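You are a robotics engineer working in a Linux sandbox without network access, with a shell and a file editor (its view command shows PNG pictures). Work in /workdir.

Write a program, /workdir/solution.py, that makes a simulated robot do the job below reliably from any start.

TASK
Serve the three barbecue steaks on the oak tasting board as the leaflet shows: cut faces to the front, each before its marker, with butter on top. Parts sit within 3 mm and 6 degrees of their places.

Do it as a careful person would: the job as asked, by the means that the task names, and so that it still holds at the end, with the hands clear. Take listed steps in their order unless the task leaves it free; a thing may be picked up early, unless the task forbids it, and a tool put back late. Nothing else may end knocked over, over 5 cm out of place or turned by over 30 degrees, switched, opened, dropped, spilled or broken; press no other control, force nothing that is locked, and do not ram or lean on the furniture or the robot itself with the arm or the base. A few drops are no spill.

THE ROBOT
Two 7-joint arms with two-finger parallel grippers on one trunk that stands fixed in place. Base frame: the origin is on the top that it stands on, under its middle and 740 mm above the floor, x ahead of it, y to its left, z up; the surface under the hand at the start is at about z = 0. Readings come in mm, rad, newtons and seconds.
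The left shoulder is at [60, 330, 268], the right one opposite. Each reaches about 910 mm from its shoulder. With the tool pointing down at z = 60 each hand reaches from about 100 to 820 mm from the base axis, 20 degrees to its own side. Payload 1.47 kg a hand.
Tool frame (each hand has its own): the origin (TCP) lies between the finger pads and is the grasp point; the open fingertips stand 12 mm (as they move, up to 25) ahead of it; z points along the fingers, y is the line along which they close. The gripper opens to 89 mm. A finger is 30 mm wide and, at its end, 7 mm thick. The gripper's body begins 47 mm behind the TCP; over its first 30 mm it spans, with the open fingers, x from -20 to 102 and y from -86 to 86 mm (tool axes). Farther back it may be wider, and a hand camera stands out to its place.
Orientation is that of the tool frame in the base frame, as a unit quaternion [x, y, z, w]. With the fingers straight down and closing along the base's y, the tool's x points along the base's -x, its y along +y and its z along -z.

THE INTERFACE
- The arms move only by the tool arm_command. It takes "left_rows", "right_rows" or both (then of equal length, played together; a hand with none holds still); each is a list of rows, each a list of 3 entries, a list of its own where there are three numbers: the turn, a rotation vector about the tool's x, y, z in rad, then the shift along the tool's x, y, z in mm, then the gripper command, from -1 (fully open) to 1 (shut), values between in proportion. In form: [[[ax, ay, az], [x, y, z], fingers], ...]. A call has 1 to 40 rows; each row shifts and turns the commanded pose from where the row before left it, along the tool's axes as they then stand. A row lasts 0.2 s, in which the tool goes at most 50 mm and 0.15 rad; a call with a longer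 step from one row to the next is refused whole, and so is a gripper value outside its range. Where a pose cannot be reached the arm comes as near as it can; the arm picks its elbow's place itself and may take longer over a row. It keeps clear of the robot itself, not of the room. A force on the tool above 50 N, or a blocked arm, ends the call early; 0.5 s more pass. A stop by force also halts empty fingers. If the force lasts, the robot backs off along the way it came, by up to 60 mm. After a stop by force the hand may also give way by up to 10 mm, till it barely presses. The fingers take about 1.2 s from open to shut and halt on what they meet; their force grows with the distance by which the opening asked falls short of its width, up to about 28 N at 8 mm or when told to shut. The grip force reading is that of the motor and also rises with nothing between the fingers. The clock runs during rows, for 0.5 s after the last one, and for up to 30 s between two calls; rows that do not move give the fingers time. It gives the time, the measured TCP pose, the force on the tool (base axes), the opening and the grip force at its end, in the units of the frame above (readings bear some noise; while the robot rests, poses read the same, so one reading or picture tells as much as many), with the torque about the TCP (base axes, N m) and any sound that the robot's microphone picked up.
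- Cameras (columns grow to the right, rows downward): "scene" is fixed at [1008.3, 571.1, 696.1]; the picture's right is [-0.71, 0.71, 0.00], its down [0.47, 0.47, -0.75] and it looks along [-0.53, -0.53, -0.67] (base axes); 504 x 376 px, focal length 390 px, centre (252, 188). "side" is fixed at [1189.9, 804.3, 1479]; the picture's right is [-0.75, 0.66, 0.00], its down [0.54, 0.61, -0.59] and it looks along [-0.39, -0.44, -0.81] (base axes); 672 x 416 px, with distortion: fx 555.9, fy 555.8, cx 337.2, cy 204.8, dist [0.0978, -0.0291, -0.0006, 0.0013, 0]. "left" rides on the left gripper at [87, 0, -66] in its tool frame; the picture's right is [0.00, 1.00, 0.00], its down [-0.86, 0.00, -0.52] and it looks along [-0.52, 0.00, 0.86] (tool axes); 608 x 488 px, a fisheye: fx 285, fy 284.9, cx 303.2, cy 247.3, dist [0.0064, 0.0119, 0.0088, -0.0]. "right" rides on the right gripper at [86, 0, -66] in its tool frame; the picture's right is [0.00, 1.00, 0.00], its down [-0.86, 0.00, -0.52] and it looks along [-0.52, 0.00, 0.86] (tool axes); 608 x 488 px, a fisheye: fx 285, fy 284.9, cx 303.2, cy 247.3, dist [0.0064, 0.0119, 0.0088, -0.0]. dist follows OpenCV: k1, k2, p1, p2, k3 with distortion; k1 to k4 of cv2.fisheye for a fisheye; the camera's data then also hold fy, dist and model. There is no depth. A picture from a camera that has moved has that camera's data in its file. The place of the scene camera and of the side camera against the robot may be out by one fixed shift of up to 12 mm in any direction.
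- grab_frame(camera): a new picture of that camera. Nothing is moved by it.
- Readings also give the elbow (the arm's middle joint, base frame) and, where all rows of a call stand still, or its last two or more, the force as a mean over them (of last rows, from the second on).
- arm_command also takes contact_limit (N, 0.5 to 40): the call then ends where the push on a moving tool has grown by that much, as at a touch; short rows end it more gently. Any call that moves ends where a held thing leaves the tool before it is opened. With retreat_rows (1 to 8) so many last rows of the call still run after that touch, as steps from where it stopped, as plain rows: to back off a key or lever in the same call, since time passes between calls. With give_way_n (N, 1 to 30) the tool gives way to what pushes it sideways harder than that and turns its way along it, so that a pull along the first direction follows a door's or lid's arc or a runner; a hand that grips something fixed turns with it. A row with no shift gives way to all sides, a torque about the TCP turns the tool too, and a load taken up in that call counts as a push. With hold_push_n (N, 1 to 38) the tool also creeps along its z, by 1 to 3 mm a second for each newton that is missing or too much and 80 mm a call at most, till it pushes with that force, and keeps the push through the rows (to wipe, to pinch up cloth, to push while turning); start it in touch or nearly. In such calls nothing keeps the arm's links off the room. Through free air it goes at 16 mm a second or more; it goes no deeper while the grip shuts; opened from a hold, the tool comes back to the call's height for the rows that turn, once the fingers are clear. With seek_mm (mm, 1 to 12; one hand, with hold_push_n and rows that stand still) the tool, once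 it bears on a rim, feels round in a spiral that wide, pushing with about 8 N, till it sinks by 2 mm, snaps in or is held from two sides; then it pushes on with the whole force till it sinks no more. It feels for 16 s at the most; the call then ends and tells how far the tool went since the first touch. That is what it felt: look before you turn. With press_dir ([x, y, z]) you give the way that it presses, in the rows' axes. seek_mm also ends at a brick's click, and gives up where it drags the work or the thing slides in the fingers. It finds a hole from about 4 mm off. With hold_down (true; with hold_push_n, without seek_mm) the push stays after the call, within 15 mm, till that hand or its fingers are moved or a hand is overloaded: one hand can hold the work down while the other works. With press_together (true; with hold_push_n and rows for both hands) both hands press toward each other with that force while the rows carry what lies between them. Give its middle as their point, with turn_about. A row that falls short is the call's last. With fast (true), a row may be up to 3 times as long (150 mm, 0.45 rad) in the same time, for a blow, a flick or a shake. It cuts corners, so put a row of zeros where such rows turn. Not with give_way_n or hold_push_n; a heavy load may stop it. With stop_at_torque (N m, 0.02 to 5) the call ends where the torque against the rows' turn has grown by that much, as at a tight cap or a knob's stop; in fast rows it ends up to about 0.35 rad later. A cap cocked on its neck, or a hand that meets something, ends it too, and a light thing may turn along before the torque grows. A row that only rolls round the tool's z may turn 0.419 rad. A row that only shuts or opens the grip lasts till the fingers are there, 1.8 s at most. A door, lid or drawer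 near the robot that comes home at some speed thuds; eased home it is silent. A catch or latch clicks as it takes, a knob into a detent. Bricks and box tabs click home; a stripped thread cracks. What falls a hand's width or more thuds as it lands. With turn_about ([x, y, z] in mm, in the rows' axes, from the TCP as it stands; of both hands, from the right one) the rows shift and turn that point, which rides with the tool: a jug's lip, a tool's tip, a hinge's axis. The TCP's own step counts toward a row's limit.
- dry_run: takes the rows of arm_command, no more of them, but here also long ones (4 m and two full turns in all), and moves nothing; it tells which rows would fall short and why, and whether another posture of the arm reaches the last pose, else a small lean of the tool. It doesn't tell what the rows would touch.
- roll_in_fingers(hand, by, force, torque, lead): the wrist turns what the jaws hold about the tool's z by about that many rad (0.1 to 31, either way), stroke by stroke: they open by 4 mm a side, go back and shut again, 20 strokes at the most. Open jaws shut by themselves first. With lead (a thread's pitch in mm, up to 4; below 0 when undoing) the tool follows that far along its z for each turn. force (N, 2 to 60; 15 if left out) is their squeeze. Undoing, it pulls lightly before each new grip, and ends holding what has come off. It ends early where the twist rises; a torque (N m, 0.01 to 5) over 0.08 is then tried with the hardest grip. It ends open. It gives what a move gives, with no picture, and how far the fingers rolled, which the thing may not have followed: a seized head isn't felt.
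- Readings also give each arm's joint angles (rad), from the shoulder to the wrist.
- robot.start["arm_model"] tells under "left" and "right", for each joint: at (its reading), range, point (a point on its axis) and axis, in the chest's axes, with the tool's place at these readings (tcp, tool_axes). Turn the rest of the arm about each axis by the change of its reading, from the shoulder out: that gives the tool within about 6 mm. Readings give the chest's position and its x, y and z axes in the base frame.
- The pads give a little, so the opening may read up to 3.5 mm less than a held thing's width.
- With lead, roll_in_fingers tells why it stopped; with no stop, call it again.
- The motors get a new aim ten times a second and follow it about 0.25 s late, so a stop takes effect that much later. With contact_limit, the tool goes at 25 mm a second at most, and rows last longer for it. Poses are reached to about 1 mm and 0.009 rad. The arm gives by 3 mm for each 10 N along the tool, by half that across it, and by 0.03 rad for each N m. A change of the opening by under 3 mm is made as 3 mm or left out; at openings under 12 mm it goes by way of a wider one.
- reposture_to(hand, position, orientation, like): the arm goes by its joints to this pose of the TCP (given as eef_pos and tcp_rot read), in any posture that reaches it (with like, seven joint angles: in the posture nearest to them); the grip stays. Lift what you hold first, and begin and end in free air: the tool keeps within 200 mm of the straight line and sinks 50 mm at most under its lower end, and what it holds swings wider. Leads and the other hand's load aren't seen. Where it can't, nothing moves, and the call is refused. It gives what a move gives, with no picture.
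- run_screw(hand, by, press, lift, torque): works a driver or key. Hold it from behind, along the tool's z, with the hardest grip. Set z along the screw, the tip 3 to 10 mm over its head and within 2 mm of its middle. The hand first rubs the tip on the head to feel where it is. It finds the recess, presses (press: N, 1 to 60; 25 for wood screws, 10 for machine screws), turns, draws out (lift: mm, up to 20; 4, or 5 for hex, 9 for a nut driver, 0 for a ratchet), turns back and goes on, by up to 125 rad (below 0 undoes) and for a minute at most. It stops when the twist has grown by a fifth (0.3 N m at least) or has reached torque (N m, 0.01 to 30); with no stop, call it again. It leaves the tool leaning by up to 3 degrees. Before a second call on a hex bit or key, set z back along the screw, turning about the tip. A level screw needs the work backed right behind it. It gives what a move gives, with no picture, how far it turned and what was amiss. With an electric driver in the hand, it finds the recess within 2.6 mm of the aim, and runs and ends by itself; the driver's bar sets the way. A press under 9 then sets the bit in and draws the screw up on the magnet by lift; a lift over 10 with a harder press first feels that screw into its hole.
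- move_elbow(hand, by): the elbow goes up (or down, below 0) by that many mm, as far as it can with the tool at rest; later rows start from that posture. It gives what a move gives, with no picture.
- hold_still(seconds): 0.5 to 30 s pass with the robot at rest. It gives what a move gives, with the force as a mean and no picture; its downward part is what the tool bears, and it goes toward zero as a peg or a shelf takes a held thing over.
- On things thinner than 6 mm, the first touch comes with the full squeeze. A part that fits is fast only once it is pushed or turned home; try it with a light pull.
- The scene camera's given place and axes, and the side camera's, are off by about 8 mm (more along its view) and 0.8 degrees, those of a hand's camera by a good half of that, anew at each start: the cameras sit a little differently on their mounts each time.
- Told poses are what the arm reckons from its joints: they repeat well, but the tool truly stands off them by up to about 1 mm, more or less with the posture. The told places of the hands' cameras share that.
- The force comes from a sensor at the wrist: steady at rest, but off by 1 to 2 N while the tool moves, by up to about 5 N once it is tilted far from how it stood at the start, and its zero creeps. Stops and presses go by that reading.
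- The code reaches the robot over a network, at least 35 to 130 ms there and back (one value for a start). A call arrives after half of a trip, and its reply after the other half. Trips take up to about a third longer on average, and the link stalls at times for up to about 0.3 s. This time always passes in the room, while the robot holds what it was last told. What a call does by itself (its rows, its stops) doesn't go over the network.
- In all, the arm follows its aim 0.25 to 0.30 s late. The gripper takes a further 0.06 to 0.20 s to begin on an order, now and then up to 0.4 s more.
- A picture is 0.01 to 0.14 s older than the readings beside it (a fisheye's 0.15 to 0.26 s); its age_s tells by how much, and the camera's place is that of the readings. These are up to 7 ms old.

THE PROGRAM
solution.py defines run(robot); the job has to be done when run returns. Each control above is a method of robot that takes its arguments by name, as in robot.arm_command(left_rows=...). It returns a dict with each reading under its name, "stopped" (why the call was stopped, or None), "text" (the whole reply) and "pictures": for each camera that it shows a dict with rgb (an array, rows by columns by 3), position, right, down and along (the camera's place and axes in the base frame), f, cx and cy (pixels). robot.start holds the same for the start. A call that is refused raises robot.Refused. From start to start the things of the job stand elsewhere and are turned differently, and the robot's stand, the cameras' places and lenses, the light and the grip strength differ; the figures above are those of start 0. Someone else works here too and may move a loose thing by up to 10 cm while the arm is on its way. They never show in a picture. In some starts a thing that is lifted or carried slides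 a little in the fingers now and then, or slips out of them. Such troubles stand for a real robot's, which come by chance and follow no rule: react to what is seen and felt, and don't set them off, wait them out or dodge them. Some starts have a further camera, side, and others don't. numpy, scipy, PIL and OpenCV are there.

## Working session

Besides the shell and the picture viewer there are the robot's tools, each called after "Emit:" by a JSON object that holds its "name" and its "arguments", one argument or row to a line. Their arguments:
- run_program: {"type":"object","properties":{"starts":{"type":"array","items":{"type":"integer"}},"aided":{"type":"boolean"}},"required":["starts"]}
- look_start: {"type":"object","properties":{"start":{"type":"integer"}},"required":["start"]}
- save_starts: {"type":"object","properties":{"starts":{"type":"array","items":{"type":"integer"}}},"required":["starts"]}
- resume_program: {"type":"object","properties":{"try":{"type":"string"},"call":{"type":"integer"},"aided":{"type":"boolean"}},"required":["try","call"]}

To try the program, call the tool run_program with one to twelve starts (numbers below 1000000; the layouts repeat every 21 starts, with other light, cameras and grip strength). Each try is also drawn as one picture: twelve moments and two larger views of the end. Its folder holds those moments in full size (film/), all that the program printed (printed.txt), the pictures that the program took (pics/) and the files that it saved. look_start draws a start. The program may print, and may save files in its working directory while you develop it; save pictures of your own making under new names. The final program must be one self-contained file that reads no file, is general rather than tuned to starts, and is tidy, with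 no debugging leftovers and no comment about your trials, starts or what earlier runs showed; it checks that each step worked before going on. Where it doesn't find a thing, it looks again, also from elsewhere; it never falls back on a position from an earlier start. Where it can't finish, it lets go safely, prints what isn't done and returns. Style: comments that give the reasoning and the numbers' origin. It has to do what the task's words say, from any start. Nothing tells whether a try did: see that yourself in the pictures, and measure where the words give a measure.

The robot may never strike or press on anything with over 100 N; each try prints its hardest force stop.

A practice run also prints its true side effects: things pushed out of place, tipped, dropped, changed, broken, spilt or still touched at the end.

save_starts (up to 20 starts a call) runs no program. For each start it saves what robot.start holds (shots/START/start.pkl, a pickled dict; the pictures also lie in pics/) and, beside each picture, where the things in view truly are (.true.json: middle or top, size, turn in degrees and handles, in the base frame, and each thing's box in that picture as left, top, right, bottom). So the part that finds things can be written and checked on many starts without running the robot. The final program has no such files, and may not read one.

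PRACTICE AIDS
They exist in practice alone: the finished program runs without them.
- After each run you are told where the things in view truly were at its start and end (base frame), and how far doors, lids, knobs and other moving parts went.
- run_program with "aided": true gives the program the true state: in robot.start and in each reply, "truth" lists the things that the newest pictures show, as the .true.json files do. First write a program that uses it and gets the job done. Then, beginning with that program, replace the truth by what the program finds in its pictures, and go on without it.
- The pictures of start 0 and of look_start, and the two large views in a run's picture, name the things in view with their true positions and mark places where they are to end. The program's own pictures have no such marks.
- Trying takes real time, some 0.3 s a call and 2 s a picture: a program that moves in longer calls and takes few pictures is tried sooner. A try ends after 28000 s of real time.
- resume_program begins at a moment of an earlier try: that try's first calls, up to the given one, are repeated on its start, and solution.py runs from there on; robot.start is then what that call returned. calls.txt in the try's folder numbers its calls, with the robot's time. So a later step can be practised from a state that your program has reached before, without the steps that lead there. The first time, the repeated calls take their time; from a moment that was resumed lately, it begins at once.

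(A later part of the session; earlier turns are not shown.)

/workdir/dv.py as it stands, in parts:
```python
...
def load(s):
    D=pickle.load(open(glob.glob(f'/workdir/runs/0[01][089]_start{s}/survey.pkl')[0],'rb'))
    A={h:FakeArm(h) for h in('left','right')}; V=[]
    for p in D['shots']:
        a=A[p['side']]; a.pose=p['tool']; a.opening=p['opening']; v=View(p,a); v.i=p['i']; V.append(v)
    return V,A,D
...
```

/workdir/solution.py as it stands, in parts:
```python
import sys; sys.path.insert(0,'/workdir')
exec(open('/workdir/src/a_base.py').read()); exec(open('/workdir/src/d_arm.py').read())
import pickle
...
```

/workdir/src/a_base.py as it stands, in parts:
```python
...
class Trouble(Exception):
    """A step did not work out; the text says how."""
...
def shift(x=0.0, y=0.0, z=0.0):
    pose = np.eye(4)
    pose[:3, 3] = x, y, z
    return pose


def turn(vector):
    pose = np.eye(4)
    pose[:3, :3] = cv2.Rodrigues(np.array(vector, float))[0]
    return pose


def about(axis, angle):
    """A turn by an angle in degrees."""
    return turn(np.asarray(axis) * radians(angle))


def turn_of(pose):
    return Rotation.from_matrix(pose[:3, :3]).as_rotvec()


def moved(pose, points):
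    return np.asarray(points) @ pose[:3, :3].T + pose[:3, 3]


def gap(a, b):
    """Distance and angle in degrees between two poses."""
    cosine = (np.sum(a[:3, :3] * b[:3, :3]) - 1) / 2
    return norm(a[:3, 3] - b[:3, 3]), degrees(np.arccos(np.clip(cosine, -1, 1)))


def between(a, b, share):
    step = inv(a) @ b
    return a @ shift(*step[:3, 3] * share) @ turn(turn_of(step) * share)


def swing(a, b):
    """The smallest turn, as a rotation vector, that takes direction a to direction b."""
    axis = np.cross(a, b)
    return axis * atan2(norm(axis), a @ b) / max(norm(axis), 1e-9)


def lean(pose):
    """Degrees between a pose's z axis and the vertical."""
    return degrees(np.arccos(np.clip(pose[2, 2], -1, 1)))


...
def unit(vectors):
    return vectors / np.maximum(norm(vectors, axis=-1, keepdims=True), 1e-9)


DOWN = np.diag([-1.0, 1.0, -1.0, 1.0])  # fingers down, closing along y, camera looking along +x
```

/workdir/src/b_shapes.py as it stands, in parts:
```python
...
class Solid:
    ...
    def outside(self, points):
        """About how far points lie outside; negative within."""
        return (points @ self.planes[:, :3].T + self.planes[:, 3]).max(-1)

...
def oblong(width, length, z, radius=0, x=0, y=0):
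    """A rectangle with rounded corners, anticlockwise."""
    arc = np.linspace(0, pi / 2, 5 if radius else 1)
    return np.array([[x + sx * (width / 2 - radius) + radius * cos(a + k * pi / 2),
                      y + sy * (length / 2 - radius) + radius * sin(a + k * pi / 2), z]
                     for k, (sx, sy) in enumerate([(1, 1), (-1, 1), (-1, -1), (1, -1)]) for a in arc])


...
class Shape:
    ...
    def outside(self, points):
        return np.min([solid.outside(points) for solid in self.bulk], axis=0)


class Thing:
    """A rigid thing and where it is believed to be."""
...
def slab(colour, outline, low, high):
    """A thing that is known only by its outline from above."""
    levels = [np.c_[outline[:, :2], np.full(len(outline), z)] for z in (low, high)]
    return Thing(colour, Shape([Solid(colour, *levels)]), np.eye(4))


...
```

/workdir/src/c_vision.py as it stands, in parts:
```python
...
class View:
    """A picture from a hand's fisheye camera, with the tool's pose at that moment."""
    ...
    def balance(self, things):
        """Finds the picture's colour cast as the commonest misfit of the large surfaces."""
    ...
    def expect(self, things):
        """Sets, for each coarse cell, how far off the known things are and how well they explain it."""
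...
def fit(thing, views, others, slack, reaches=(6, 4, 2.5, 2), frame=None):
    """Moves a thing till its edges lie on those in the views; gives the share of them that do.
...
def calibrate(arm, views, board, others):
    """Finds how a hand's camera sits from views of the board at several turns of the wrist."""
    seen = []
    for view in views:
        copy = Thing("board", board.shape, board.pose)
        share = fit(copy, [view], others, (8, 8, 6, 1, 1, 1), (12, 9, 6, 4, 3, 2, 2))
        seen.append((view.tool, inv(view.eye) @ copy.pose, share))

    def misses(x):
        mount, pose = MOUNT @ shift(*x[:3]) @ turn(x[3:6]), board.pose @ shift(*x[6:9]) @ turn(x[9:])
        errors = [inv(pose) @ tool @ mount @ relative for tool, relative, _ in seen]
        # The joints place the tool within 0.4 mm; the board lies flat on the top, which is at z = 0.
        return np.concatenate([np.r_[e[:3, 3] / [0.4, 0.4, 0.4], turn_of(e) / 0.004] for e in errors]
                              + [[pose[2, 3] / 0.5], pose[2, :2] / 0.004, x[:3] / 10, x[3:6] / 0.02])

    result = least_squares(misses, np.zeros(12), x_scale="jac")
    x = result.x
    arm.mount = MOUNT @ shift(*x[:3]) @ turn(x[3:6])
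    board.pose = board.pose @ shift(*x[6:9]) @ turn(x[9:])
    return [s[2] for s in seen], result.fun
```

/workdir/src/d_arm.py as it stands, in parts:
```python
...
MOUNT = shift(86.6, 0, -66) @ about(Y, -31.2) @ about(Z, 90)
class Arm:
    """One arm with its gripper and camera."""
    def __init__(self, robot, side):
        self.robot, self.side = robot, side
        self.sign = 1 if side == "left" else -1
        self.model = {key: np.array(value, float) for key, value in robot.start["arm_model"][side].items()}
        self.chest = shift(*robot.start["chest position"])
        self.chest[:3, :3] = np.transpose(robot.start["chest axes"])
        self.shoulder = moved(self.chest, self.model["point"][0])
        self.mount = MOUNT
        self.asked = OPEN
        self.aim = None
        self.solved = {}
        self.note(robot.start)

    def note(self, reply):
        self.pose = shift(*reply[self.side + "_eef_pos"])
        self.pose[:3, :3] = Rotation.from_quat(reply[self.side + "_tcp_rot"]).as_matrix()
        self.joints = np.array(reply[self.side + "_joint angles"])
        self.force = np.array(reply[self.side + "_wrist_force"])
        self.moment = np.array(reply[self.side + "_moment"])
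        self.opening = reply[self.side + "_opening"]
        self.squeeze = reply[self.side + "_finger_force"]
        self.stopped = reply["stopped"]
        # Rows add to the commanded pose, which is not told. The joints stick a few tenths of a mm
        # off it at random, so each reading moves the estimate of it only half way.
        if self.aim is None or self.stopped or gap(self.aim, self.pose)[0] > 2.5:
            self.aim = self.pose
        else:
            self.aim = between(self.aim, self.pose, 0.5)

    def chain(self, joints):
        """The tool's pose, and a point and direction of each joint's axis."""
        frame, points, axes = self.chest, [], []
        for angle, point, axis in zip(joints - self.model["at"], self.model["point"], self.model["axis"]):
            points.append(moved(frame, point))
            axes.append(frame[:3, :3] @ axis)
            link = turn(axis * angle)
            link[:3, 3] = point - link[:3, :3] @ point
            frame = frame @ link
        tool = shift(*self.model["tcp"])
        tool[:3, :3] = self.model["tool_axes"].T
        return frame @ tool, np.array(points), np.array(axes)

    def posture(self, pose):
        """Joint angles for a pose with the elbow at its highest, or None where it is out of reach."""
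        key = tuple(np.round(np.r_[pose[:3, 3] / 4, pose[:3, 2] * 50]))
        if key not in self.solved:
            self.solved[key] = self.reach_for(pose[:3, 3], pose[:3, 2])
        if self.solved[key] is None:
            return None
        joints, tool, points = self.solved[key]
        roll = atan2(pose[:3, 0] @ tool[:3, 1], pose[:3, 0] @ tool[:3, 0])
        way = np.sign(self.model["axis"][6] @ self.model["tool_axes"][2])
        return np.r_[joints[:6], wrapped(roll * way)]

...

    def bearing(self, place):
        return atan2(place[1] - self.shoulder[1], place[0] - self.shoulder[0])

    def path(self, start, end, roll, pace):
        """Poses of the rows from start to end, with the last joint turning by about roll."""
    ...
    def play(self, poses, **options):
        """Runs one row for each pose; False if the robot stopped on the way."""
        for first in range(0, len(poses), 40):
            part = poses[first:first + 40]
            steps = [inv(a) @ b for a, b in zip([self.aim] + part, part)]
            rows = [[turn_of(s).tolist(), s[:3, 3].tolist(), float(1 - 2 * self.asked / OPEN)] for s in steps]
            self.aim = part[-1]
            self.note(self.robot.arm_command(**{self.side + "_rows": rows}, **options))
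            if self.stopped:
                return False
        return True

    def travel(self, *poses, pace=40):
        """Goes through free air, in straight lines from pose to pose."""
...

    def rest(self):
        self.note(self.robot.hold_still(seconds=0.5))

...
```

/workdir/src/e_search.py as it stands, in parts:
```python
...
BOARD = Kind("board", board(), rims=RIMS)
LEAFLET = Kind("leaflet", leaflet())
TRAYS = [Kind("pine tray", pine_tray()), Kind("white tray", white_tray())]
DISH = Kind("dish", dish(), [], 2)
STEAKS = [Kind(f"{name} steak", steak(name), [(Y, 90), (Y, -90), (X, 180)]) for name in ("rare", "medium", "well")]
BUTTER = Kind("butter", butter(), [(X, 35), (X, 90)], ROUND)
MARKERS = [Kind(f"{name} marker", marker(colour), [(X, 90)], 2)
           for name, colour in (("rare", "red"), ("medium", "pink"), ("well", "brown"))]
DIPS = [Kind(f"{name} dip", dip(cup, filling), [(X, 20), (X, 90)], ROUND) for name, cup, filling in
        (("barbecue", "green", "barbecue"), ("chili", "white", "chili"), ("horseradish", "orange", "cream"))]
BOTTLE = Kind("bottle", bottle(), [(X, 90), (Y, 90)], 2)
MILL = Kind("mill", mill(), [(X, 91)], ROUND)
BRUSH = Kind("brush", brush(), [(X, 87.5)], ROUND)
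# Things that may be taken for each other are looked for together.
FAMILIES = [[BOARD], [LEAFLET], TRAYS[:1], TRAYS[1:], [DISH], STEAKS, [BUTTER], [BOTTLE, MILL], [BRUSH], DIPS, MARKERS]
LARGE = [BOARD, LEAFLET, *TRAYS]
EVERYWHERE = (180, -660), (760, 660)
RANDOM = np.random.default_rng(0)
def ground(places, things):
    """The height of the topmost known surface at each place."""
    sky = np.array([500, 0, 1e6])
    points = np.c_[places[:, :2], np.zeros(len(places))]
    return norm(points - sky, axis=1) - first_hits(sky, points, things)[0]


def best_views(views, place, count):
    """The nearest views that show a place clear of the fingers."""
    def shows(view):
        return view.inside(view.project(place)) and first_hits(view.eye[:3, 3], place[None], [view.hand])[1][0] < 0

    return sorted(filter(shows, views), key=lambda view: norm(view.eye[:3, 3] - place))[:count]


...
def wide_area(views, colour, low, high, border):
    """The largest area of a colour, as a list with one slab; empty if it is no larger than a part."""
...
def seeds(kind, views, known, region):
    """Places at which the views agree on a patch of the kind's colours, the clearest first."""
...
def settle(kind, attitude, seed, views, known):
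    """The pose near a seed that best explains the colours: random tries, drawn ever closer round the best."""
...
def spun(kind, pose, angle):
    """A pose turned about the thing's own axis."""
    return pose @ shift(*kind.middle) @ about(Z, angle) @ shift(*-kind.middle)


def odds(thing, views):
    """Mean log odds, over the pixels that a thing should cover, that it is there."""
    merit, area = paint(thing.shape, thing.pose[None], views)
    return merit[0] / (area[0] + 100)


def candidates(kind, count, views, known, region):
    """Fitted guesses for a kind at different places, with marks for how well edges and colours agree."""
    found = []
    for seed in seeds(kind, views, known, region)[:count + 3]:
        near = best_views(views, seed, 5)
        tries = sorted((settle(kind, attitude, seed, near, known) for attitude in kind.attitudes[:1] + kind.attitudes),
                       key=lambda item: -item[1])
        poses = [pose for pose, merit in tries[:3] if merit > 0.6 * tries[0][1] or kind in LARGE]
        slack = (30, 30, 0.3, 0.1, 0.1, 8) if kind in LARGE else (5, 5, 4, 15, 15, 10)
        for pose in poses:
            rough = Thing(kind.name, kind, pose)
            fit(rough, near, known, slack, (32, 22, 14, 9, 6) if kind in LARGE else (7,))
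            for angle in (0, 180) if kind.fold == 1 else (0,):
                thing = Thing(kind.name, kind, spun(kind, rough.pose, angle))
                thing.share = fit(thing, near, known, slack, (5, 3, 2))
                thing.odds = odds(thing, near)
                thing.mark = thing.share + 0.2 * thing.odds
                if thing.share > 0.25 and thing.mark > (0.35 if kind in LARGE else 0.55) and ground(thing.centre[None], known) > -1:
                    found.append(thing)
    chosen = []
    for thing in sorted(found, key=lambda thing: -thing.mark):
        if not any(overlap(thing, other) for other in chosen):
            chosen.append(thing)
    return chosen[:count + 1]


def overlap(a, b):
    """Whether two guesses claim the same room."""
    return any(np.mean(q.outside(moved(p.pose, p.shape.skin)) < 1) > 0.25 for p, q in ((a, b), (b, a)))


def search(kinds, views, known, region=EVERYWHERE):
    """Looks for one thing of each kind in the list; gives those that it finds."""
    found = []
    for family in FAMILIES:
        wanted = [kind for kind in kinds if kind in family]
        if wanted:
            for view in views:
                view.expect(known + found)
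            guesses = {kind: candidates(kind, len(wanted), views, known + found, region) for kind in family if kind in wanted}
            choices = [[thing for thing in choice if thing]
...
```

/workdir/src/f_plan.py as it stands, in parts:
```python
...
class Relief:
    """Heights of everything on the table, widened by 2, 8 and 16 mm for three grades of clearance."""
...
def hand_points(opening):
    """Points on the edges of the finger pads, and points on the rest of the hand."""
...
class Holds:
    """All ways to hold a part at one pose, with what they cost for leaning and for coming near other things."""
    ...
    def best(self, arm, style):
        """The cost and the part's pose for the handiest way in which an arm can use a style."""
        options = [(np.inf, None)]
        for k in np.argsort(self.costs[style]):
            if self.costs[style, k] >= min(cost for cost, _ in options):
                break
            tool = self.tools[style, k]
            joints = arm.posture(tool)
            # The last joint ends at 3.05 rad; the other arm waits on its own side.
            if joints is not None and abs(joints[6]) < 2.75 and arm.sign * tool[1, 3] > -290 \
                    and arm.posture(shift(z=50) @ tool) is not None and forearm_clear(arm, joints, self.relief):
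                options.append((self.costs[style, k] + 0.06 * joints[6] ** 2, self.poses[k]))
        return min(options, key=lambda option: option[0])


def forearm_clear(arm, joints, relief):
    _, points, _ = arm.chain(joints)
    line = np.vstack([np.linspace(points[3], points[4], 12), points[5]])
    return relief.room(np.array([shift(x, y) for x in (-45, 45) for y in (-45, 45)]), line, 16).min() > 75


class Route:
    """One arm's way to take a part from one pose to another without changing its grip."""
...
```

```bash
cd /workdir && python - <<'E'
s=open('src/e_search.py').read()
s=s.replace("STEAKS, [BUTTER], [BOTTLE, MILL], [BRUSH], DIPS, MARKERS]","STEAKS, [BUTTER], [BOTTLE], [MILL], [BRUSH], DIPS, MARKERS]")
s=s.replace("# Things that may be taken for each other are looked for together.","# Things of one shape are looked for together and then told apart by their colours.")
a=s.index("def candidates(")
s=s[:a]+'''def candidates(kind, count, views, known, region):
    """Fitted guesses for a kind, each with a mark for how well edges and colours agree, and its views."""
    large = kind in LARGE
    slack = (30, 30, 0.3, 0.1, 0.1, 8) if large else (5, 5, 4, 15, 15, 10)
    for seed in seeds(kind, views, known, region)[:count + 3]:
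        near = best_views(views, seed, 5)
        tries = sorted((settle(kind, attitude, seed, near, known) for attitude in kind.attitudes[:1] + kind.attitudes),
                       key=lambda item: -item[1])
        poses = [pose for pose, merit in tries[:3] if merit > 0.6 * tries[0][1] or large]
        if kind is LEAFLET:  # the white arms beside it make its colour a poor guide along its width
            poses = [pose @ shift(x) for pose in poses for x in (-80, 0, 80)]
        for pose in poses:
            rough = Thing(kind.name, kind, pose)
            fit(rough, near, known, slack, (32, 22, 14, 9, 6) if large else (7,))
            for angle in (0, 180) if kind.fold == 1 else (0,):
                thing = Thing(kind.name, kind, spun(kind, rough.pose, angle))
                share = fit(thing, near, known, slack, (5, 3, 2))
                # A tray's holder is small, so a tie goes to the usual way round, with the holder at the back.
                mark = share + 0.2 * odds(thing, near) + 0.03 * thing.pose[1, 0] * (kind in TRAYS)
                if share > (0.35 if large else 0.25) and mark > 0.55 and ground(thing.centre[None], known) > -1:
                    yield mark, thing, near


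def overlap(a, b):
    """Whether two guesses claim the same room."""
    return any(np.mean(q.outside(moved(p.pose, p.shape.skin)) < 1) > 0.25 for p, q in ((a, b), (b, a)))


def search(kinds, views, known, region=EVERYWHERE):
    """Looks for one thing of each kind in the list; gives those that it finds."""
    found = []
    for family in FAMILIES:
        wanted = [kind for kind in kinds if kind in family]
        if not wanted:
            continue
        for view in views:
            view.expect(known + found)
        guesses = [guess for kind in dict.fromkeys(wanted) for guess in candidates(kind, len(wanted), views, known + found, region)]
        best = []
        for _, thing, near in sorted(guesses, key=lambda guess: -guess[0]):
            if len(best) < len(wanted) and not any(overlap(thing, other) for other, _ in best):
                best.append((thing, near))
        namings = [[Thing(kind.name, kind, thing.pose) for kind, (thing, _) in zip(order, best)]
                   for order in itertools.permutations(wanted, len(best))]
        found += max(namings, key=lambda things: sum(odds(thing, near) for thing, (_, near) in zip(things, best)))
    return found


def refit(thing, views, others, reaches=(8, 5, 3, 2)):
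    """Fits a part anew. One that stands nearly upright on a level top is taken to stand flat on it."""
    share = fit(thing, views, others, (3, 3, 2, 6, 6, 4), reaches)
    foot = moved(thing.pose, thing.shape.corners[thing.shape.corners[:, 2] < 2] * 1.05)
    levels = ground(np.vstack([thing.centre, foot]), [other for other in others if other is not thing])
    if lean(thing.pose) < 12 and levels.max() - 1 < levels[0] < 12 and abs(thing.pose[2, 3] - levels[0]) < 6:
        centre = thing.centre
        thing.pose = shift(*centre) @ turn(swing(thing.pose[:3, 2], Z)) @ shift(*-centre) @ thing.pose
        thing.pose[2, 3] = levels[0]
        share = fit(thing, views, others, (3, 3, 0.03, 0.01, 0.01, 4), reaches[1:])
    return share
'''
open('src/e_search.py','w').write(s)
s=open('src/d_arm.py').read()
a=s.index("        # Rows add to the commanded pose"); b=s.index("    def chain(")
s=s[:a]+'''
    def track(self, reply):
        """Rows add to the commanded pose, which is not told; it is estimated as a running mean of the readings,
        because the joints stick a few tenths of a mm off it at random."""
        self.note(reply)
        self.readings = 1 if self.stopped or gap(self.aim, self.pose)[0] > 3 else min(self.readings + 1, 5)
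        self.aim = between(self.aim, self.pose, 1 / self.readings)

'''+s[b:]
s=s.replace("        self.aim = None\n        self.solved = {}\n        self.note(robot.start)\n","        self.solved = {}\n        self.note(robot.start)\n        self.aim, self.readings = self.pose, 1\n")
s=s.replace('''self.note(self.robot.arm_command(**''','''self.track(self.robot.arm_command(**''')
s=s.replace("np.r_[pose[:3, 3] / 4, pose[:3, 2] * 50]","np.r_[pose[:3, 3] / 6, pose[:3, 2] * 50]")
a=s.index("    def rest(self):")
s=s[:a]+'''    def feel(self, way, force, step):
        """Goes a way in rows of so many mm and stops at a touch; True if there was none."""
        count = max(1, ceil(norm(way) / step))
        return self.play([shift(*way * k / count) @ self.aim for k in range(1, count + 1)], contact_limit=force)

    def trim(self, goal, point, within):
        """Nudges the tool till the readings put a point that rides on it over where it is at the goal."""
        for _ in range(5):
            miss = (moved(goal, point) - moved(self.pose, point)) * [1, 1, 0]
            if norm(miss) < within:
                break
            self.play([shift(*0.75 * miss) @ self.aim])

    def grip(self, width):
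        self.asked = width
        self.play([self.aim] * 3)

    def picture(self):
        # A fisheye picture is up to 0.26 s old, so the arm has to have rested that long.
        self.note(self.robot.hold_still(seconds=0.5))
        return View(self.robot.grab_frame(camera=self.side)["pictures"][self.side], self)

    def reposture(self, pose):
        quaternion = Rotation.from_matrix(pose[:3, :3]).as_quat()
        self.note(self.robot.reposture_to(hand=self.side, position=pose[:3, 3].tolist(),
                                          orientation=quaternion.tolist(), like=self.posture(pose).tolist()))
        self.aim, self.readings = self.pose, 1
'''
s=s.replace('''        self.mount = MOUNT
''','''        self.home = shift(400, 470 * self.sign, 320) @ turn(Z * (self.bearing([400, 470 * self.sign]) + pi)) @ DOWN
        self.mount = MOUNT
''')
s=s.replace('''    def bearing(self, place):''','''    def reaches(self, pose):
        """Whether a pose is in easy reach: the last joint ends at 3.05 rad, and the other arm needs its room."""
        joints = self.posture(pose)
        return joints is not None and abs(joints[6]) < 2.8 and self.sign * pose[1, 3] > -290

    def bearing(self, place):''')
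open('src/d_arm.py','w').write(s)
s=open('src/f_plan.py').read()
a=s.index("            joints = arm.posture(tool)\n"); b=s.index("        return min(options")
s=s[:a]+'''            if arm.reaches(tool) and arm.reaches(shift(z=50) @ tool) and forearm_clear(arm, tool, self.relief):
                options.append((self.costs[style, k] + 0.06 * arm.posture(tool)[6] ** 2, self.poses[k]))
'''+s[b:]
s=s.replace('''def forearm_clear(arm, joints, relief):
    _, points, _ = arm.chain(joints)''','''def forearm_clear(arm, tool, relief):
    _, points, _ = arm.chain(arm.posture(tool))''')
open('src/f_plan.py','w').write(s)
s=open('src/c_vision.py').read()
s=s.replace("    return [s[2] for s in seen], result.fun\n","    return min(share for _, _, share in seen) > 0.4 and abs(result.fun).max() < 6\n")
open('src/c_vision.py','w').write(s)
E
cat > src/g_job.py <<'E'


# ---------------------------------------------------------------- the job

class Place:
    """Where a part belongs on the board, the height of the rim that it has to pass, and what it lies on."""

    def __init__(self, kind, x, y, z, rim=BOARD_TOP, on=None):
        self.kind, self.pose, self.rim, self.on = kind, shift(x, y, z), rim, on
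        self.thing, self.tries = None, 0


def leaflet_places():
    """The leaflet's steps in their order; its columns run from rare to well done."""
    dishes = [Place(DISH, x, 12, 17) for x in COLUMNS]
    steaks = [Place(kind, x, 12, 20, 35, on) for kind, x, on in zip(STEAKS, COLUMNS, dishes)]
    butter = [Place(BUTTER, x, 17, 48.5, 48.5, on) for x, on in zip(COLUMNS, steaks)]
    markers = [Place(kind, x, 86, 8) for kind, x in zip(MARKERS, COLUMNS)]
    dips = [Place(kind, x, -74, 13) for kind, x in zip(DIPS, COLUMNS)]
    tools = [Place(BOTTLE, 124, 72, 12), Place(MILL, 124, 0, 12), Place(BRUSH, 124, -68, 0)]
    return dishes + steaks + butter + markers + dips + tools


def camera_at(place, yaw, pitch=0):
    """The tool pose that puts the camera at a place, looking down and along a heading."""
    return shift(*place) @ about(Z, yaw) @ about(Y, pitch) @ DOWN @ shift(*-MOUNT[:3, 3])


class Cook:
    def __init__(self, robot):
        self.arms = [Arm(robot, side) for side in ("left", "right")]
        self.places = leaflet_places()
        self.things = [slab("table", oblong(1400, 1400, 0), -30, 0)]
        self.lost = [Thing(kind.name, kind) for kind in [LEAFLET, *TRAYS] + [place.kind for place in self.places]]
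        self.board = None

    # ------------------------------------------------------------ moving about

    def others(self, thing):
        return [other for other in self.things if other is not thing]

    def move(self, arm, goal, load=None):
        """Goes up, across and down, no higher than it takes to clear everything: what slips then falls less."""
        for other in self.arms:
            if other is not arm and gap(other.pose, other.home)[0] > 20:
                self.cross(other, other.home)
        self.cross(arm, goal, load)

    def cross(self, arm, goal, load=None):
        if not arm.reaches(goal):
            raise Trouble(f"the {arm.side} arm cannot reach {goal[:3, 3].round()}")
        start = arm.aim
        points = np.vstack([*hand_points(round(arm.opening)), *hand_points(round(arm.asked))]
                           + ([moved(inv(arm.pose) @ load.pose, load.shape.skin)] if load else []))
        way = np.array([start] + arm.path(start, goal, arm.posture(goal)[6] - arm.joints[6], 10))
        room = Relief(self.others(load)).room(way, points, 16)
        if any(thing.shape in (BOTTLE, MILL, BRUSH) for thing in self.lost):
            room = np.minimum(room, Relief([]).room(way, points, 0) - 150)  # a tall thing may be anywhere
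        height = (way[:, 2, 3] + 18 - room).max()
        corners = [shift(z=max(height - pose[2, 3], 0)) @ pose for pose in (start, goal)] if room.min() < 18 else []
        arm.travel(*corners, goal, pace=30 if load else 40)

    # ------------------------------------------------------------ looking

    def look(self, arm):
        view = arm.picture()
        view.balance(self.things)
        return view

    def look_from(self, arm, poses):
        views = []
        for pose in poses:
            if arm.reaches(pose):
                pads, rest = hand_points(round(arm.opening))
                room = Relief(self.things).room(pose[None], np.vstack([pads, rest]), 16)[0]
                self.move(arm, shift(z=max(20 - room, 0)) @ pose)
                views.append(self.look(arm))
        return views

    def look_over_side(self, arm, nudge=0):
        """Four views from all round the arm's half of the table, from above the leaflet's top."""
        side = arm.sign
        return self.look_from(arm, [camera_at((x + nudge, (y - nudge) * side, 350), yaw * side) for x, y, yaw in
                                    ((500, 560, -90), (620, 430, 180), (450, 300, 180), (500, 220, 90))])

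    def look_round(self, arm, place, height, turns):
        """Views of a place, each from a turn of the wrist and a pitch in degrees."""
        poses = []
        for yaw, pitch in turns:
            heading = arm.bearing(place) + arm.sign * radians(yaw)
            back = height * np.tan(radians(10 - pitch))
            poses.append(camera_at(place + [-back * cos(heading), -back * sin(heading), height], degrees(heading), pitch))
        return self.look_from(arm, poses)

    def look_over_board(self, arm):
        return self.look_round(arm, self.board.centre, 295, ((55, 0), (140, 15), (225, -15), (305, 0)))

    def survey(self):
        """Finds the table and the board, calibrates both cameras on the board, then finds all else."""
        for arm in self.arms:
            arm.travel(shift(z=max(0, 300 - arm.pose[2, 3])) @ arm.pose)
            arm.reposture(arm.home)
        views = []
        for nudge in (0, 40, -40):
            views += [view for arm in self.arms for view in self.look_over_side(arm, nudge)]
            for view in views:
                view.expect([])
            self.things = wide_area(views, "table", -30, 0, 0) or self.things[:1]
            for self.board in search([BOARD], views, self.things):
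                rounds = [(arm, self.look_over_board(arm)) for arm in self.arms[::-1]]
                if all([calibrate(arm, some, self.board, self.things) for arm, some in rounds]):
                    views += [view for _, some in rounds for view in some]
                    self.things.append(self.board)
                    for view in views:
                        view.expect(self.things)
                    self.things += wide_area(views, "cloth", 0, 60, 18)
                    self.find(views)
                    return
        raise Trouble("the board was not found")

    def find(self, views, region=EVERYWHERE):
        for new in search([thing.shape for thing in self.lost], views, self.things, region):
            thing = next(thing for thing in self.lost if thing.shape is new.shape)
            self.lost.remove(thing)
            self.things.append(thing)
            thing.pose = new.pose
            if thing.shape not in LARGE:
                refit(thing, best_views(views, thing.centre, 5), self.things, (3, 2, 2))

    def lose(self, thing):
        if thing in self.things:
            self.things.remove(thing)
            self.lost.append(thing)
        for place in self.places:
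            if place.thing is thing:
                place.thing = None

    def look_again(self):
        """Looks for what is lost: first round where it was last, then over the whole table."""
        for thing in list(self.lost):
            if thing in self.lost and thing.pose is not None:
                place = thing.centre * [1, 1, 0]
                arm = self.arms[place[1] < 0]
                views = self.look_round(arm, place, 280, ((110, 0), (180, -15), (250, 0)))
                self.find(views, (place[:2] - 220, place[:2] + 220))
        if self.lost:
            nudge = RANDOM.uniform(-40, 40)
            self.find([view for arm in self.arms for view in self.look_over_side(arm, nudge) + self.look_over_board(arm)])

    def inspect(self, arm, thing, tool, last_straight):
        """Two close views of a part: from straight above a tool pose, and from one side."""
        pads, rest = hand_points(round(arm.asked))
        rise = max(40, 14 - Relief([thing]).room(tool[None], pads, 16)[0])
        straight = shift(z=rise) @ tool
        heading = unit(tool[:3, 0] * [1, 1, 0])
        asides = [shift(*-back * heading + side * np.cross(Z, heading) + 50 * Z) @ straight for back in (50, 0) for side in (85, -85)]
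        asides.sort(key=lambda pose: (not arm.reaches(pose), -min(Relief(self.things).room(pose[None], rest, 16)[0], 20)))
        views = []
        for aside in (True, False) if last_straight else (False, True):
            if aside:
                views += self.look_from(arm, asides[:1])
            else:
                if last_straight:
                    self.move(arm, straight)
                else:
                    arm.travel(straight, pace=20)
                views.append(self.look(arm))
        return views

    # ------------------------------------------------------------ handling

    def route(self, thing, goal, lean_cost=1.0):
        others = self.others(thing)
        return Route(Holds(thing.shape, thing.pose, others, 0.5), Holds(thing.shape, goal, others, lean_cost), self.arms)

    def pick(self, thing, route, goal):
        """Looks closely, plans again with what it saw, and takes the part; gives the route that it took."""
        arm = route.arm
        for _ in range(3):
            arm.asked = route.grip.wide
            tool = route.start @ route.tool
            views = self.inspect(arm, thing, tool, True)
            share = refit(thing, views, self.things)
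            for view in views:
                view.expect(self.others(thing))
            log("inspect", thing=thing, share=share, odds=odds(thing, views), views=views)
            if share < 0.25 or odds(thing, views) < 0:
                self.lose(thing)
                raise Trouble(f"the {thing.name} is not where it was")
            better = self.route(thing, goal)
            if better.cost > route.cost + 2 or better.arm is not arm:
                raise Trouble(f"the {thing.name} does not lie as it seemed to")
            route = better
            distance, angle = gap(tool, route.start @ route.tool)
            if distance < 15 and angle < 40 and arm.asked == route.grip.wide:
                break
        tool, grip = route.start @ route.tool, route.grip
        arm.asked = grip.wide
        above = shift(z=arm.aim[2, 3] - tool[2, 3]) @ tool
        arm.travel(above)
        arm.trim(tool, np.zeros(3), 0.5)
        if not arm.feel(Z * (tool[2, 3] - arm.pose[2, 3]), 4, 5):
            arm.play([shift(z=8 * k) @ arm.aim for k in range(1, 6)])
            raise Trouble(f"the fingers met something on their way to the {thing.name}")
        arm.trim(tool, np.zeros(3), 0.4)
        arm.grip(grip.shut)
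        log("grip", thing=thing, miss=(inv(tool) @ arm.pose)[:3, 3], opening=arm.opening, squeeze=arm.squeeze, force=arm.force)
        if not self.holds(arm, grip):
            self.let_go(arm, grip)
            self.lose(thing)
            raise Trouble(f"the fingers did not close on the {thing.name}")
        # The jaws have centred the part and turned its faces square to them.
        held = inv(arm.pose) @ route.start
        held = turn(swing(held[:3, :3] @ route.tool[:3, 1], Y)) @ held
        held[1, 3] -= moved(held, grip.centre)[1]
        route.held = held
        arm.play([shift(z=z) @ arm.aim for z in (1, 3, 7, 13, 20, 26, 30)])
        self.follow(arm, thing, route)
        return route

    @staticmethod
    def holds(arm, grip):
        least = grip.shut + 0.6 if grip.soft else grip.width - 2.5
        return least < arm.opening < grip.width + 2.5

    def follow(self, arm, thing, route):
        """Takes the part's pose along with the hand's, as long as it is still between the fingers."""
        thing.pose = arm.pose @ route.held
        if not self.holds(arm, route.grip):
            self.lose(thing)
            raise Trouble(f"the {thing.name} slipped out of the fingers")

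    @staticmethod
    def let_go(arm, grip):
        arm.grip(grip.wide)
        arm.play([shift(z=z) @ arm.aim for z in (1, 3, 7, 13, 21, 30)])

    def sight(self, arm, thing, route):
        """From one picture: how the part sits in the hand, and where the board is as this arm reckons."""
        view = self.look(arm)
        self.follow(arm, thing, route)
        seen = Thing("board", BOARD, self.board.pose)
        share = fit(seen, [view], self.others(self.board), (2, 2, 0.7, 0.2, 0.2, 0.4), (8, 5, 3, 2))
        before = route.held
        frame = arm.pose @ shift(*moved(route.held, route.grip.centre))
        inhand = fit(thing, [view], self.things, (1.5, 0.03, 0.5, 0.05, 1.5, 0.05), (7, 4, 3, 2), frame)
        route.held = inv(arm.pose) @ thing.pose
        log("sight", thing=thing, board=share, dboard=inv(self.board.pose) @ seen.pose, share=inhand,
            dheld=shift(*-moved(before, route.grip.centre)) @ route.held @ inv(before) @ shift(*moved(before, route.grip.centre)), views=[view])
        return seen.pose

    def put(self, thing, route, goal, rim, on_board):
        """Carries the held part over its goal, lowers it till it is seated and lets go."""
        arm, grip = route.arm, route.grip
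        local = inv(self.board.pose) @ route.goal
        goal = route.goal
        hover = shift(z=rim + 12 - goal[2, 3])
        self.move(arm, hover @ goal @ inv(route.held), thing)
        for _ in range(3):
            board = self.sight(arm, thing, route)
            goal = board @ local if on_board else goal
            tool = goal @ inv(route.held)
            distance, angle = gap(hover @ tool, arm.pose)
            if distance < 3 and angle < 2:
                break
            arm.travel(hover @ tool, pace=5)
        foot = inv(arm.pose) @ thing.pose[:, 3]
        arm.travel(shift(z=rim + 3 - goal[2, 3]) @ tool, pace=4)
        arm.trim(tool, foot[:3], 0.25)
        miss = moved(tool, foot[:3]) - moved(arm.pose, foot[:3])
        free = arm.feel(Z * (tool[2, 3] - arm.pose[2, 3] - (0 if grip.soft else 8)), 3, 1.5)
        self.follow(arm, thing, route)
        log("put", thing=thing, miss=miss[:2], free=free, at=inv(goal) @ thing.pose, force=arm.force)
        arm.grip(grip.wide)
        thing.pose = goal
        return tool

    def check(self, arm, thing, tool, place):
        arm.play([shift(z=z) @ arm.aim for z in (1, 3, 7, 13, 20)])
        views = self.inspect(arm, thing, arm.aim @ shift(z=20), False)
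        seen = Thing("board", BOARD, self.board.pose)
        fit(seen, views, self.others(self.board), (2, 2, 0.7, 0.2, 0.2, 0.4), (8, 5, 3, 2))
        goal = thing.pose
        share = refit(thing, views, self.things)
        log("check", thing=thing, share=share, at=inv(seen.pose) @ thing.pose, views=views)

    def serve(self, place):
        goal = self.board.pose @ place.pose
        loose = [thing for thing in self.things if thing.shape is place.kind and all(thing is not p.thing for p in self.places)]
        if not loose:
            raise Trouble(f"no {place.kind.name} was found")
        route, thing = min(((self.route(thing, goal), thing) for thing in loose), key=lambda pair: pair[0].cost)
        if route.cost == np.inf:
            raise Trouble(f"no way to take the {thing.name}")
        route = self.pick(thing, route, goal)
        tool = self.put(thing, route, goal, place.rim, True)
        self.check(route.arm, thing, tool, place)
        place.thing = thing

    def work(self):
        self.survey()
        log("survey", things=self.things, lost=[t.name for t in self.lost])
        if self.lost:
            self.look_again()
        for place in self.places:
            while not place.thing and place.tries < 3 and (not place.on or place.on.thing):
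                place.tries += 1
                try:
                    self.serve(place)
                except Trouble as trouble:
                    print(trouble)
                    log("trouble", text=str(trouble))
                    if self.lost:
                        self.look_again()
        for arm in self.arms:
            self.move(arm, arm.home)


def run(robot):
    Cook(robot).work()
E
cat > devtail.py <<'E'


# ---- dev only
import pickle as _pk, time as _tm, traceback as _tb
_DEV = dict(n=0, cook=None, robot=None, t0=_tm.time(), calls=0, sim=0, truth=[])
def _fmt(v):
    if isinstance(v, Thing): return v.name + ('@' + _fmt(v.pose) if v.pose is not None else '')
    if isinstance(v, np.ndarray) and v.shape == (4, 4): return '(' + _fmt(v[:3, 3]) + _fmt(np.degrees(turn_of(v))) + ')'
    if isinstance(v, np.ndarray): return '[' + ' '.join(f'{x:.1f}' for x in v.ravel()) + ']'
    if isinstance(v, View): return f'#{v.number}'
    if isinstance(v, (list, tuple)): return '[' + ', '.join(map(_fmt, v)) + ']'
    if isinstance(v, (float, np.floating)): return f'{v:.2f}'
    return str(v)
def _state():
    c = _DEV['cook']
    return dict(things=[(t.name, t.pose, t.shape.corners if t.name in ('table', 'cloth') else None) for t in c.things], mounts={a.side: a.mount for a in c.arms})
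def log(tag, **kw):
    with open('log.txt', 'a') as f: print(f"{_DEV['calls']} {_DEV['sim']:.0f}s {tag}", *[f'{k}={_fmt(v)}' for k, v in kw.items()], file=f)
    with open('events.pkl', 'ab') as f:
        _pk.dump(dict(tag=tag, call=_DEV['calls'], state=_state(), truth=_DEV['truth'], **{k: (v.name, v.pose) if isinstance(v, Thing) else [x.number for x in v] if k == 'views' else v for k, v in kw.items() if k != 'things'}), f)
class _Rec:
    def __init__(s, r): s.r = r; s.start = r.start; s.Refused = r.Refused
    def __getattr__(s, name):
        def call(**kw):
            rep = getattr(s.r, name)(**kw); _DEV['calls'] += 1; _DEV['sim'] = rep.get('time_s', _DEV['sim']); _DEV['truth'] = rep.get('truth', _DEV['truth'])
            _DEV['last'] = rep
            with open('calls.pkl', 'ab') as f: _pk.dump((name, kw, {k: v for k, v in rep.items() if k != 'pictures'}), f)
            if rep.get('stopped') and 'contact_limit' not in kw or 'sound' in rep.get('text', '').lower():
                with open('log.txt', 'a') as f: print(_DEV['calls'], 'REPLY', rep.get('stopped'), [l for l in rep['text'].splitlines() if 'sound' in l.lower()], file=f)
            return rep
        return call
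_init = View.__init__
def _vinit(s, picture, arm):
    _init(s, picture, arm); s.number = _DEV['n']; _DEV['n'] += 1
    p = {k: v for k, v in picture.items() if k != 'rgb'}
    with open('views.pkl', 'ab') as f: _pk.dump(dict(p, png=cv2.imencode('.png', s.rgb)[1], tool=arm.pose, side=arm.side, opening=arm.opening, call=_DEV['calls'], state=_state(), truth=_DEV['truth']), f)
View.__init__ = _vinit
_cinit = Cook.__init__
def _ci(s, robot): _DEV['cook'] = s; _cinit(s, robot)
Cook.__init__ = _ci
_run = run
def run(robot):
    _pk.dump({k: v for k, v in robot.start.items() if k != 'pictures'}, open('start.pkl', 'wb'))
    try: _run(_Rec(robot))
    except Exception: print(_tb.format_exc()[-900:])
    print(f"real {_tm.time() - _DEV['t0']:.0f}s cpu {_tm.process_time():.0f}s sim {_DEV['sim']:.0f}s calls {_DEV['calls']} pics {_DEV['n']}")
E
cat > build.py <<'E'
"""build.py dev|final: joins src/*.py into solution.py; final drops the log(...) statements."""
import sys,glob,ast
src=''.join(open(f).read() for f in sorted(glob.glob('/workdir/src/*.py')))
if sys.argv[1]=='dev': src+=open('/workdir/devtail.py').read()
else:
    drop=set()
    for n in ast.walk(ast.parse(src)):
        if isinstance(n,ast.Expr) and isinstance(n.value,ast.Call) and getattr(n.value.func,'id','')=='log': drop|=set(range(n.lineno,n.end_lineno+1))
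    src=''.join(l for i,l in enumerate(src.splitlines(True),1) if i not in drop and not l.rstrip().endswith('# dev'))
compile(src,'solution.py','exec'); open('/workdir/solution.py','w').write(src); print(len(src.splitlines()),'lines')
E
python build.py dev
```

```text
1488 lines
```

Emit:
{"name": "run_program", "arguments": {
  "starts": [0],
  "aided": true
}}

```text
start 0: the program ran to its end; ended at 814 s after 573 calls; force stops 0; side effects: none; picture: runs/011_start0/film.png
truly, at the start (base frame, mm): oak tasting board middle [495.0, 10.0, 11.0], turned 88.0 degrees; cast iron dish middle [565.0, -464.0, 15.0], turned 27.0 degrees; rare steak middle [550.0, 320.0, 24.0], turned 90.0 degrees; herb butter round middle [661.0, 227.0, 16.0], turned 126.0 degrees; rare marker middle [415.0, -240.0, 43.0], turned 90.0 degrees; barbecue sauce dip middle [610.0, -346.0, 25.0], turned -172.0 degrees; cast iron dish middle [512.0, -320.0, 18.0], turned 90.0 degrees; medium steak middle [550.0, 400.0, 24.0], turned 90.0 degrees; herb butter round middle [483.0, 254.0, 16.0], turned 158.0 degrees; medium marker middle [415.0, -400.0, 43.0], turned 90.0 degrees; chili flakes dip middle [625.0, -240.0, 25.0], turned 90.0 degrees; cast iron dish middle [512.0, -240.0, 18.0], turned 90.0 degrees; well done steak middle [550.0, 240.0, 24.0], turned 90.0 degrees; herb butter round middle [690.0, 384.0, 11.0], turned -109.0 degrees; well done marker middle [415.0, -320.0, 43.0], turned 90.0 degrees; horseradish dip middle [658.0, -419.0, 25.0], turned 63.0 degrees
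truly, at the end (base frame, mm): oak tasting board middle [495.0, 10.0, 11.0], turned 88.0 degrees; cast iron dish middle [479.0, -112.0, 24.0], turned 88.0 degrees; rare steak middle [480.0, -112.0, 34.0], turned 89.0 degrees; herb butter round middle [477.0, -32.0, 55.0], turned 87.0 degrees; rare marker middle [406.0, -110.0, 38.0], turned 88.0 degrees; barbecue sauce dip middle [565.0, -114.0, 30.0], turned -147.0 degrees; cast iron dish middle [482.0, -32.0, 24.0], turned 88.0 degrees; medium steak middle [482.0, -32.0, 34.0], turned 88.0 degrees; herb butter round middle [475.0, -113.0, 55.0], turned 125.0 degrees; medium marker middle [408.0, -30.0, 38.0], turned -92.0 degrees; chili flakes dip middle [568.0, -34.0, 30.0], turned 108.0 degrees; cast iron dish middle [485.0, 48.0, 24.0], turned 88.0 degrees; well done steak middle [486.0, 48.0, 34.0], turned 88.0 degrees; herb butter round middle [690.0, 384.0, 11.0], turned -109.0 degrees; well done marker middle [415.0, -320.0, 43.0], turned 90.0 degrees; horseradish dip middle [571.0, 45.0, 30.0], turned 104.0 degrees
the left arm was stopped: stopped in row 5 (left hand): the arm was blocked (upper arm on something outside); the commanded pose is now the measured one
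the left arm was stopped: stopped in row 5 (left hand): the arm was blocked (upper arm on something outside); the commanded pose is now the measured one
the left arm was stopped: stopped in row 5 (left hand): the arm was blocked (upper arm on something outside); the commanded pose is now the measured one
the right arm was stopped: stopped in row 8 (right hand): the arm was blocked (upper arm on something outside); the commanded pose is now the measured one
the right arm was stopped: stopped in row 7 (right hand): the arm was blocked; the commanded pose is now the measured one
the right arm was stopped: stopped in row 10 (right hand): the arm was blocked (upper arm on something outside); the commanded pose is now the measured one
the right arm was stopped: stopped in row 3 (right hand): the arm was blocked (upper arm on something outside); the commanded pose is now the measured one
the right arm was stopped: stopped in row 2 (right hand): the arm was blocked (upper arm on something outside); the commanded pose is now the measured one
real 574s cpu 83s sim 814s calls 573 pics 101
```

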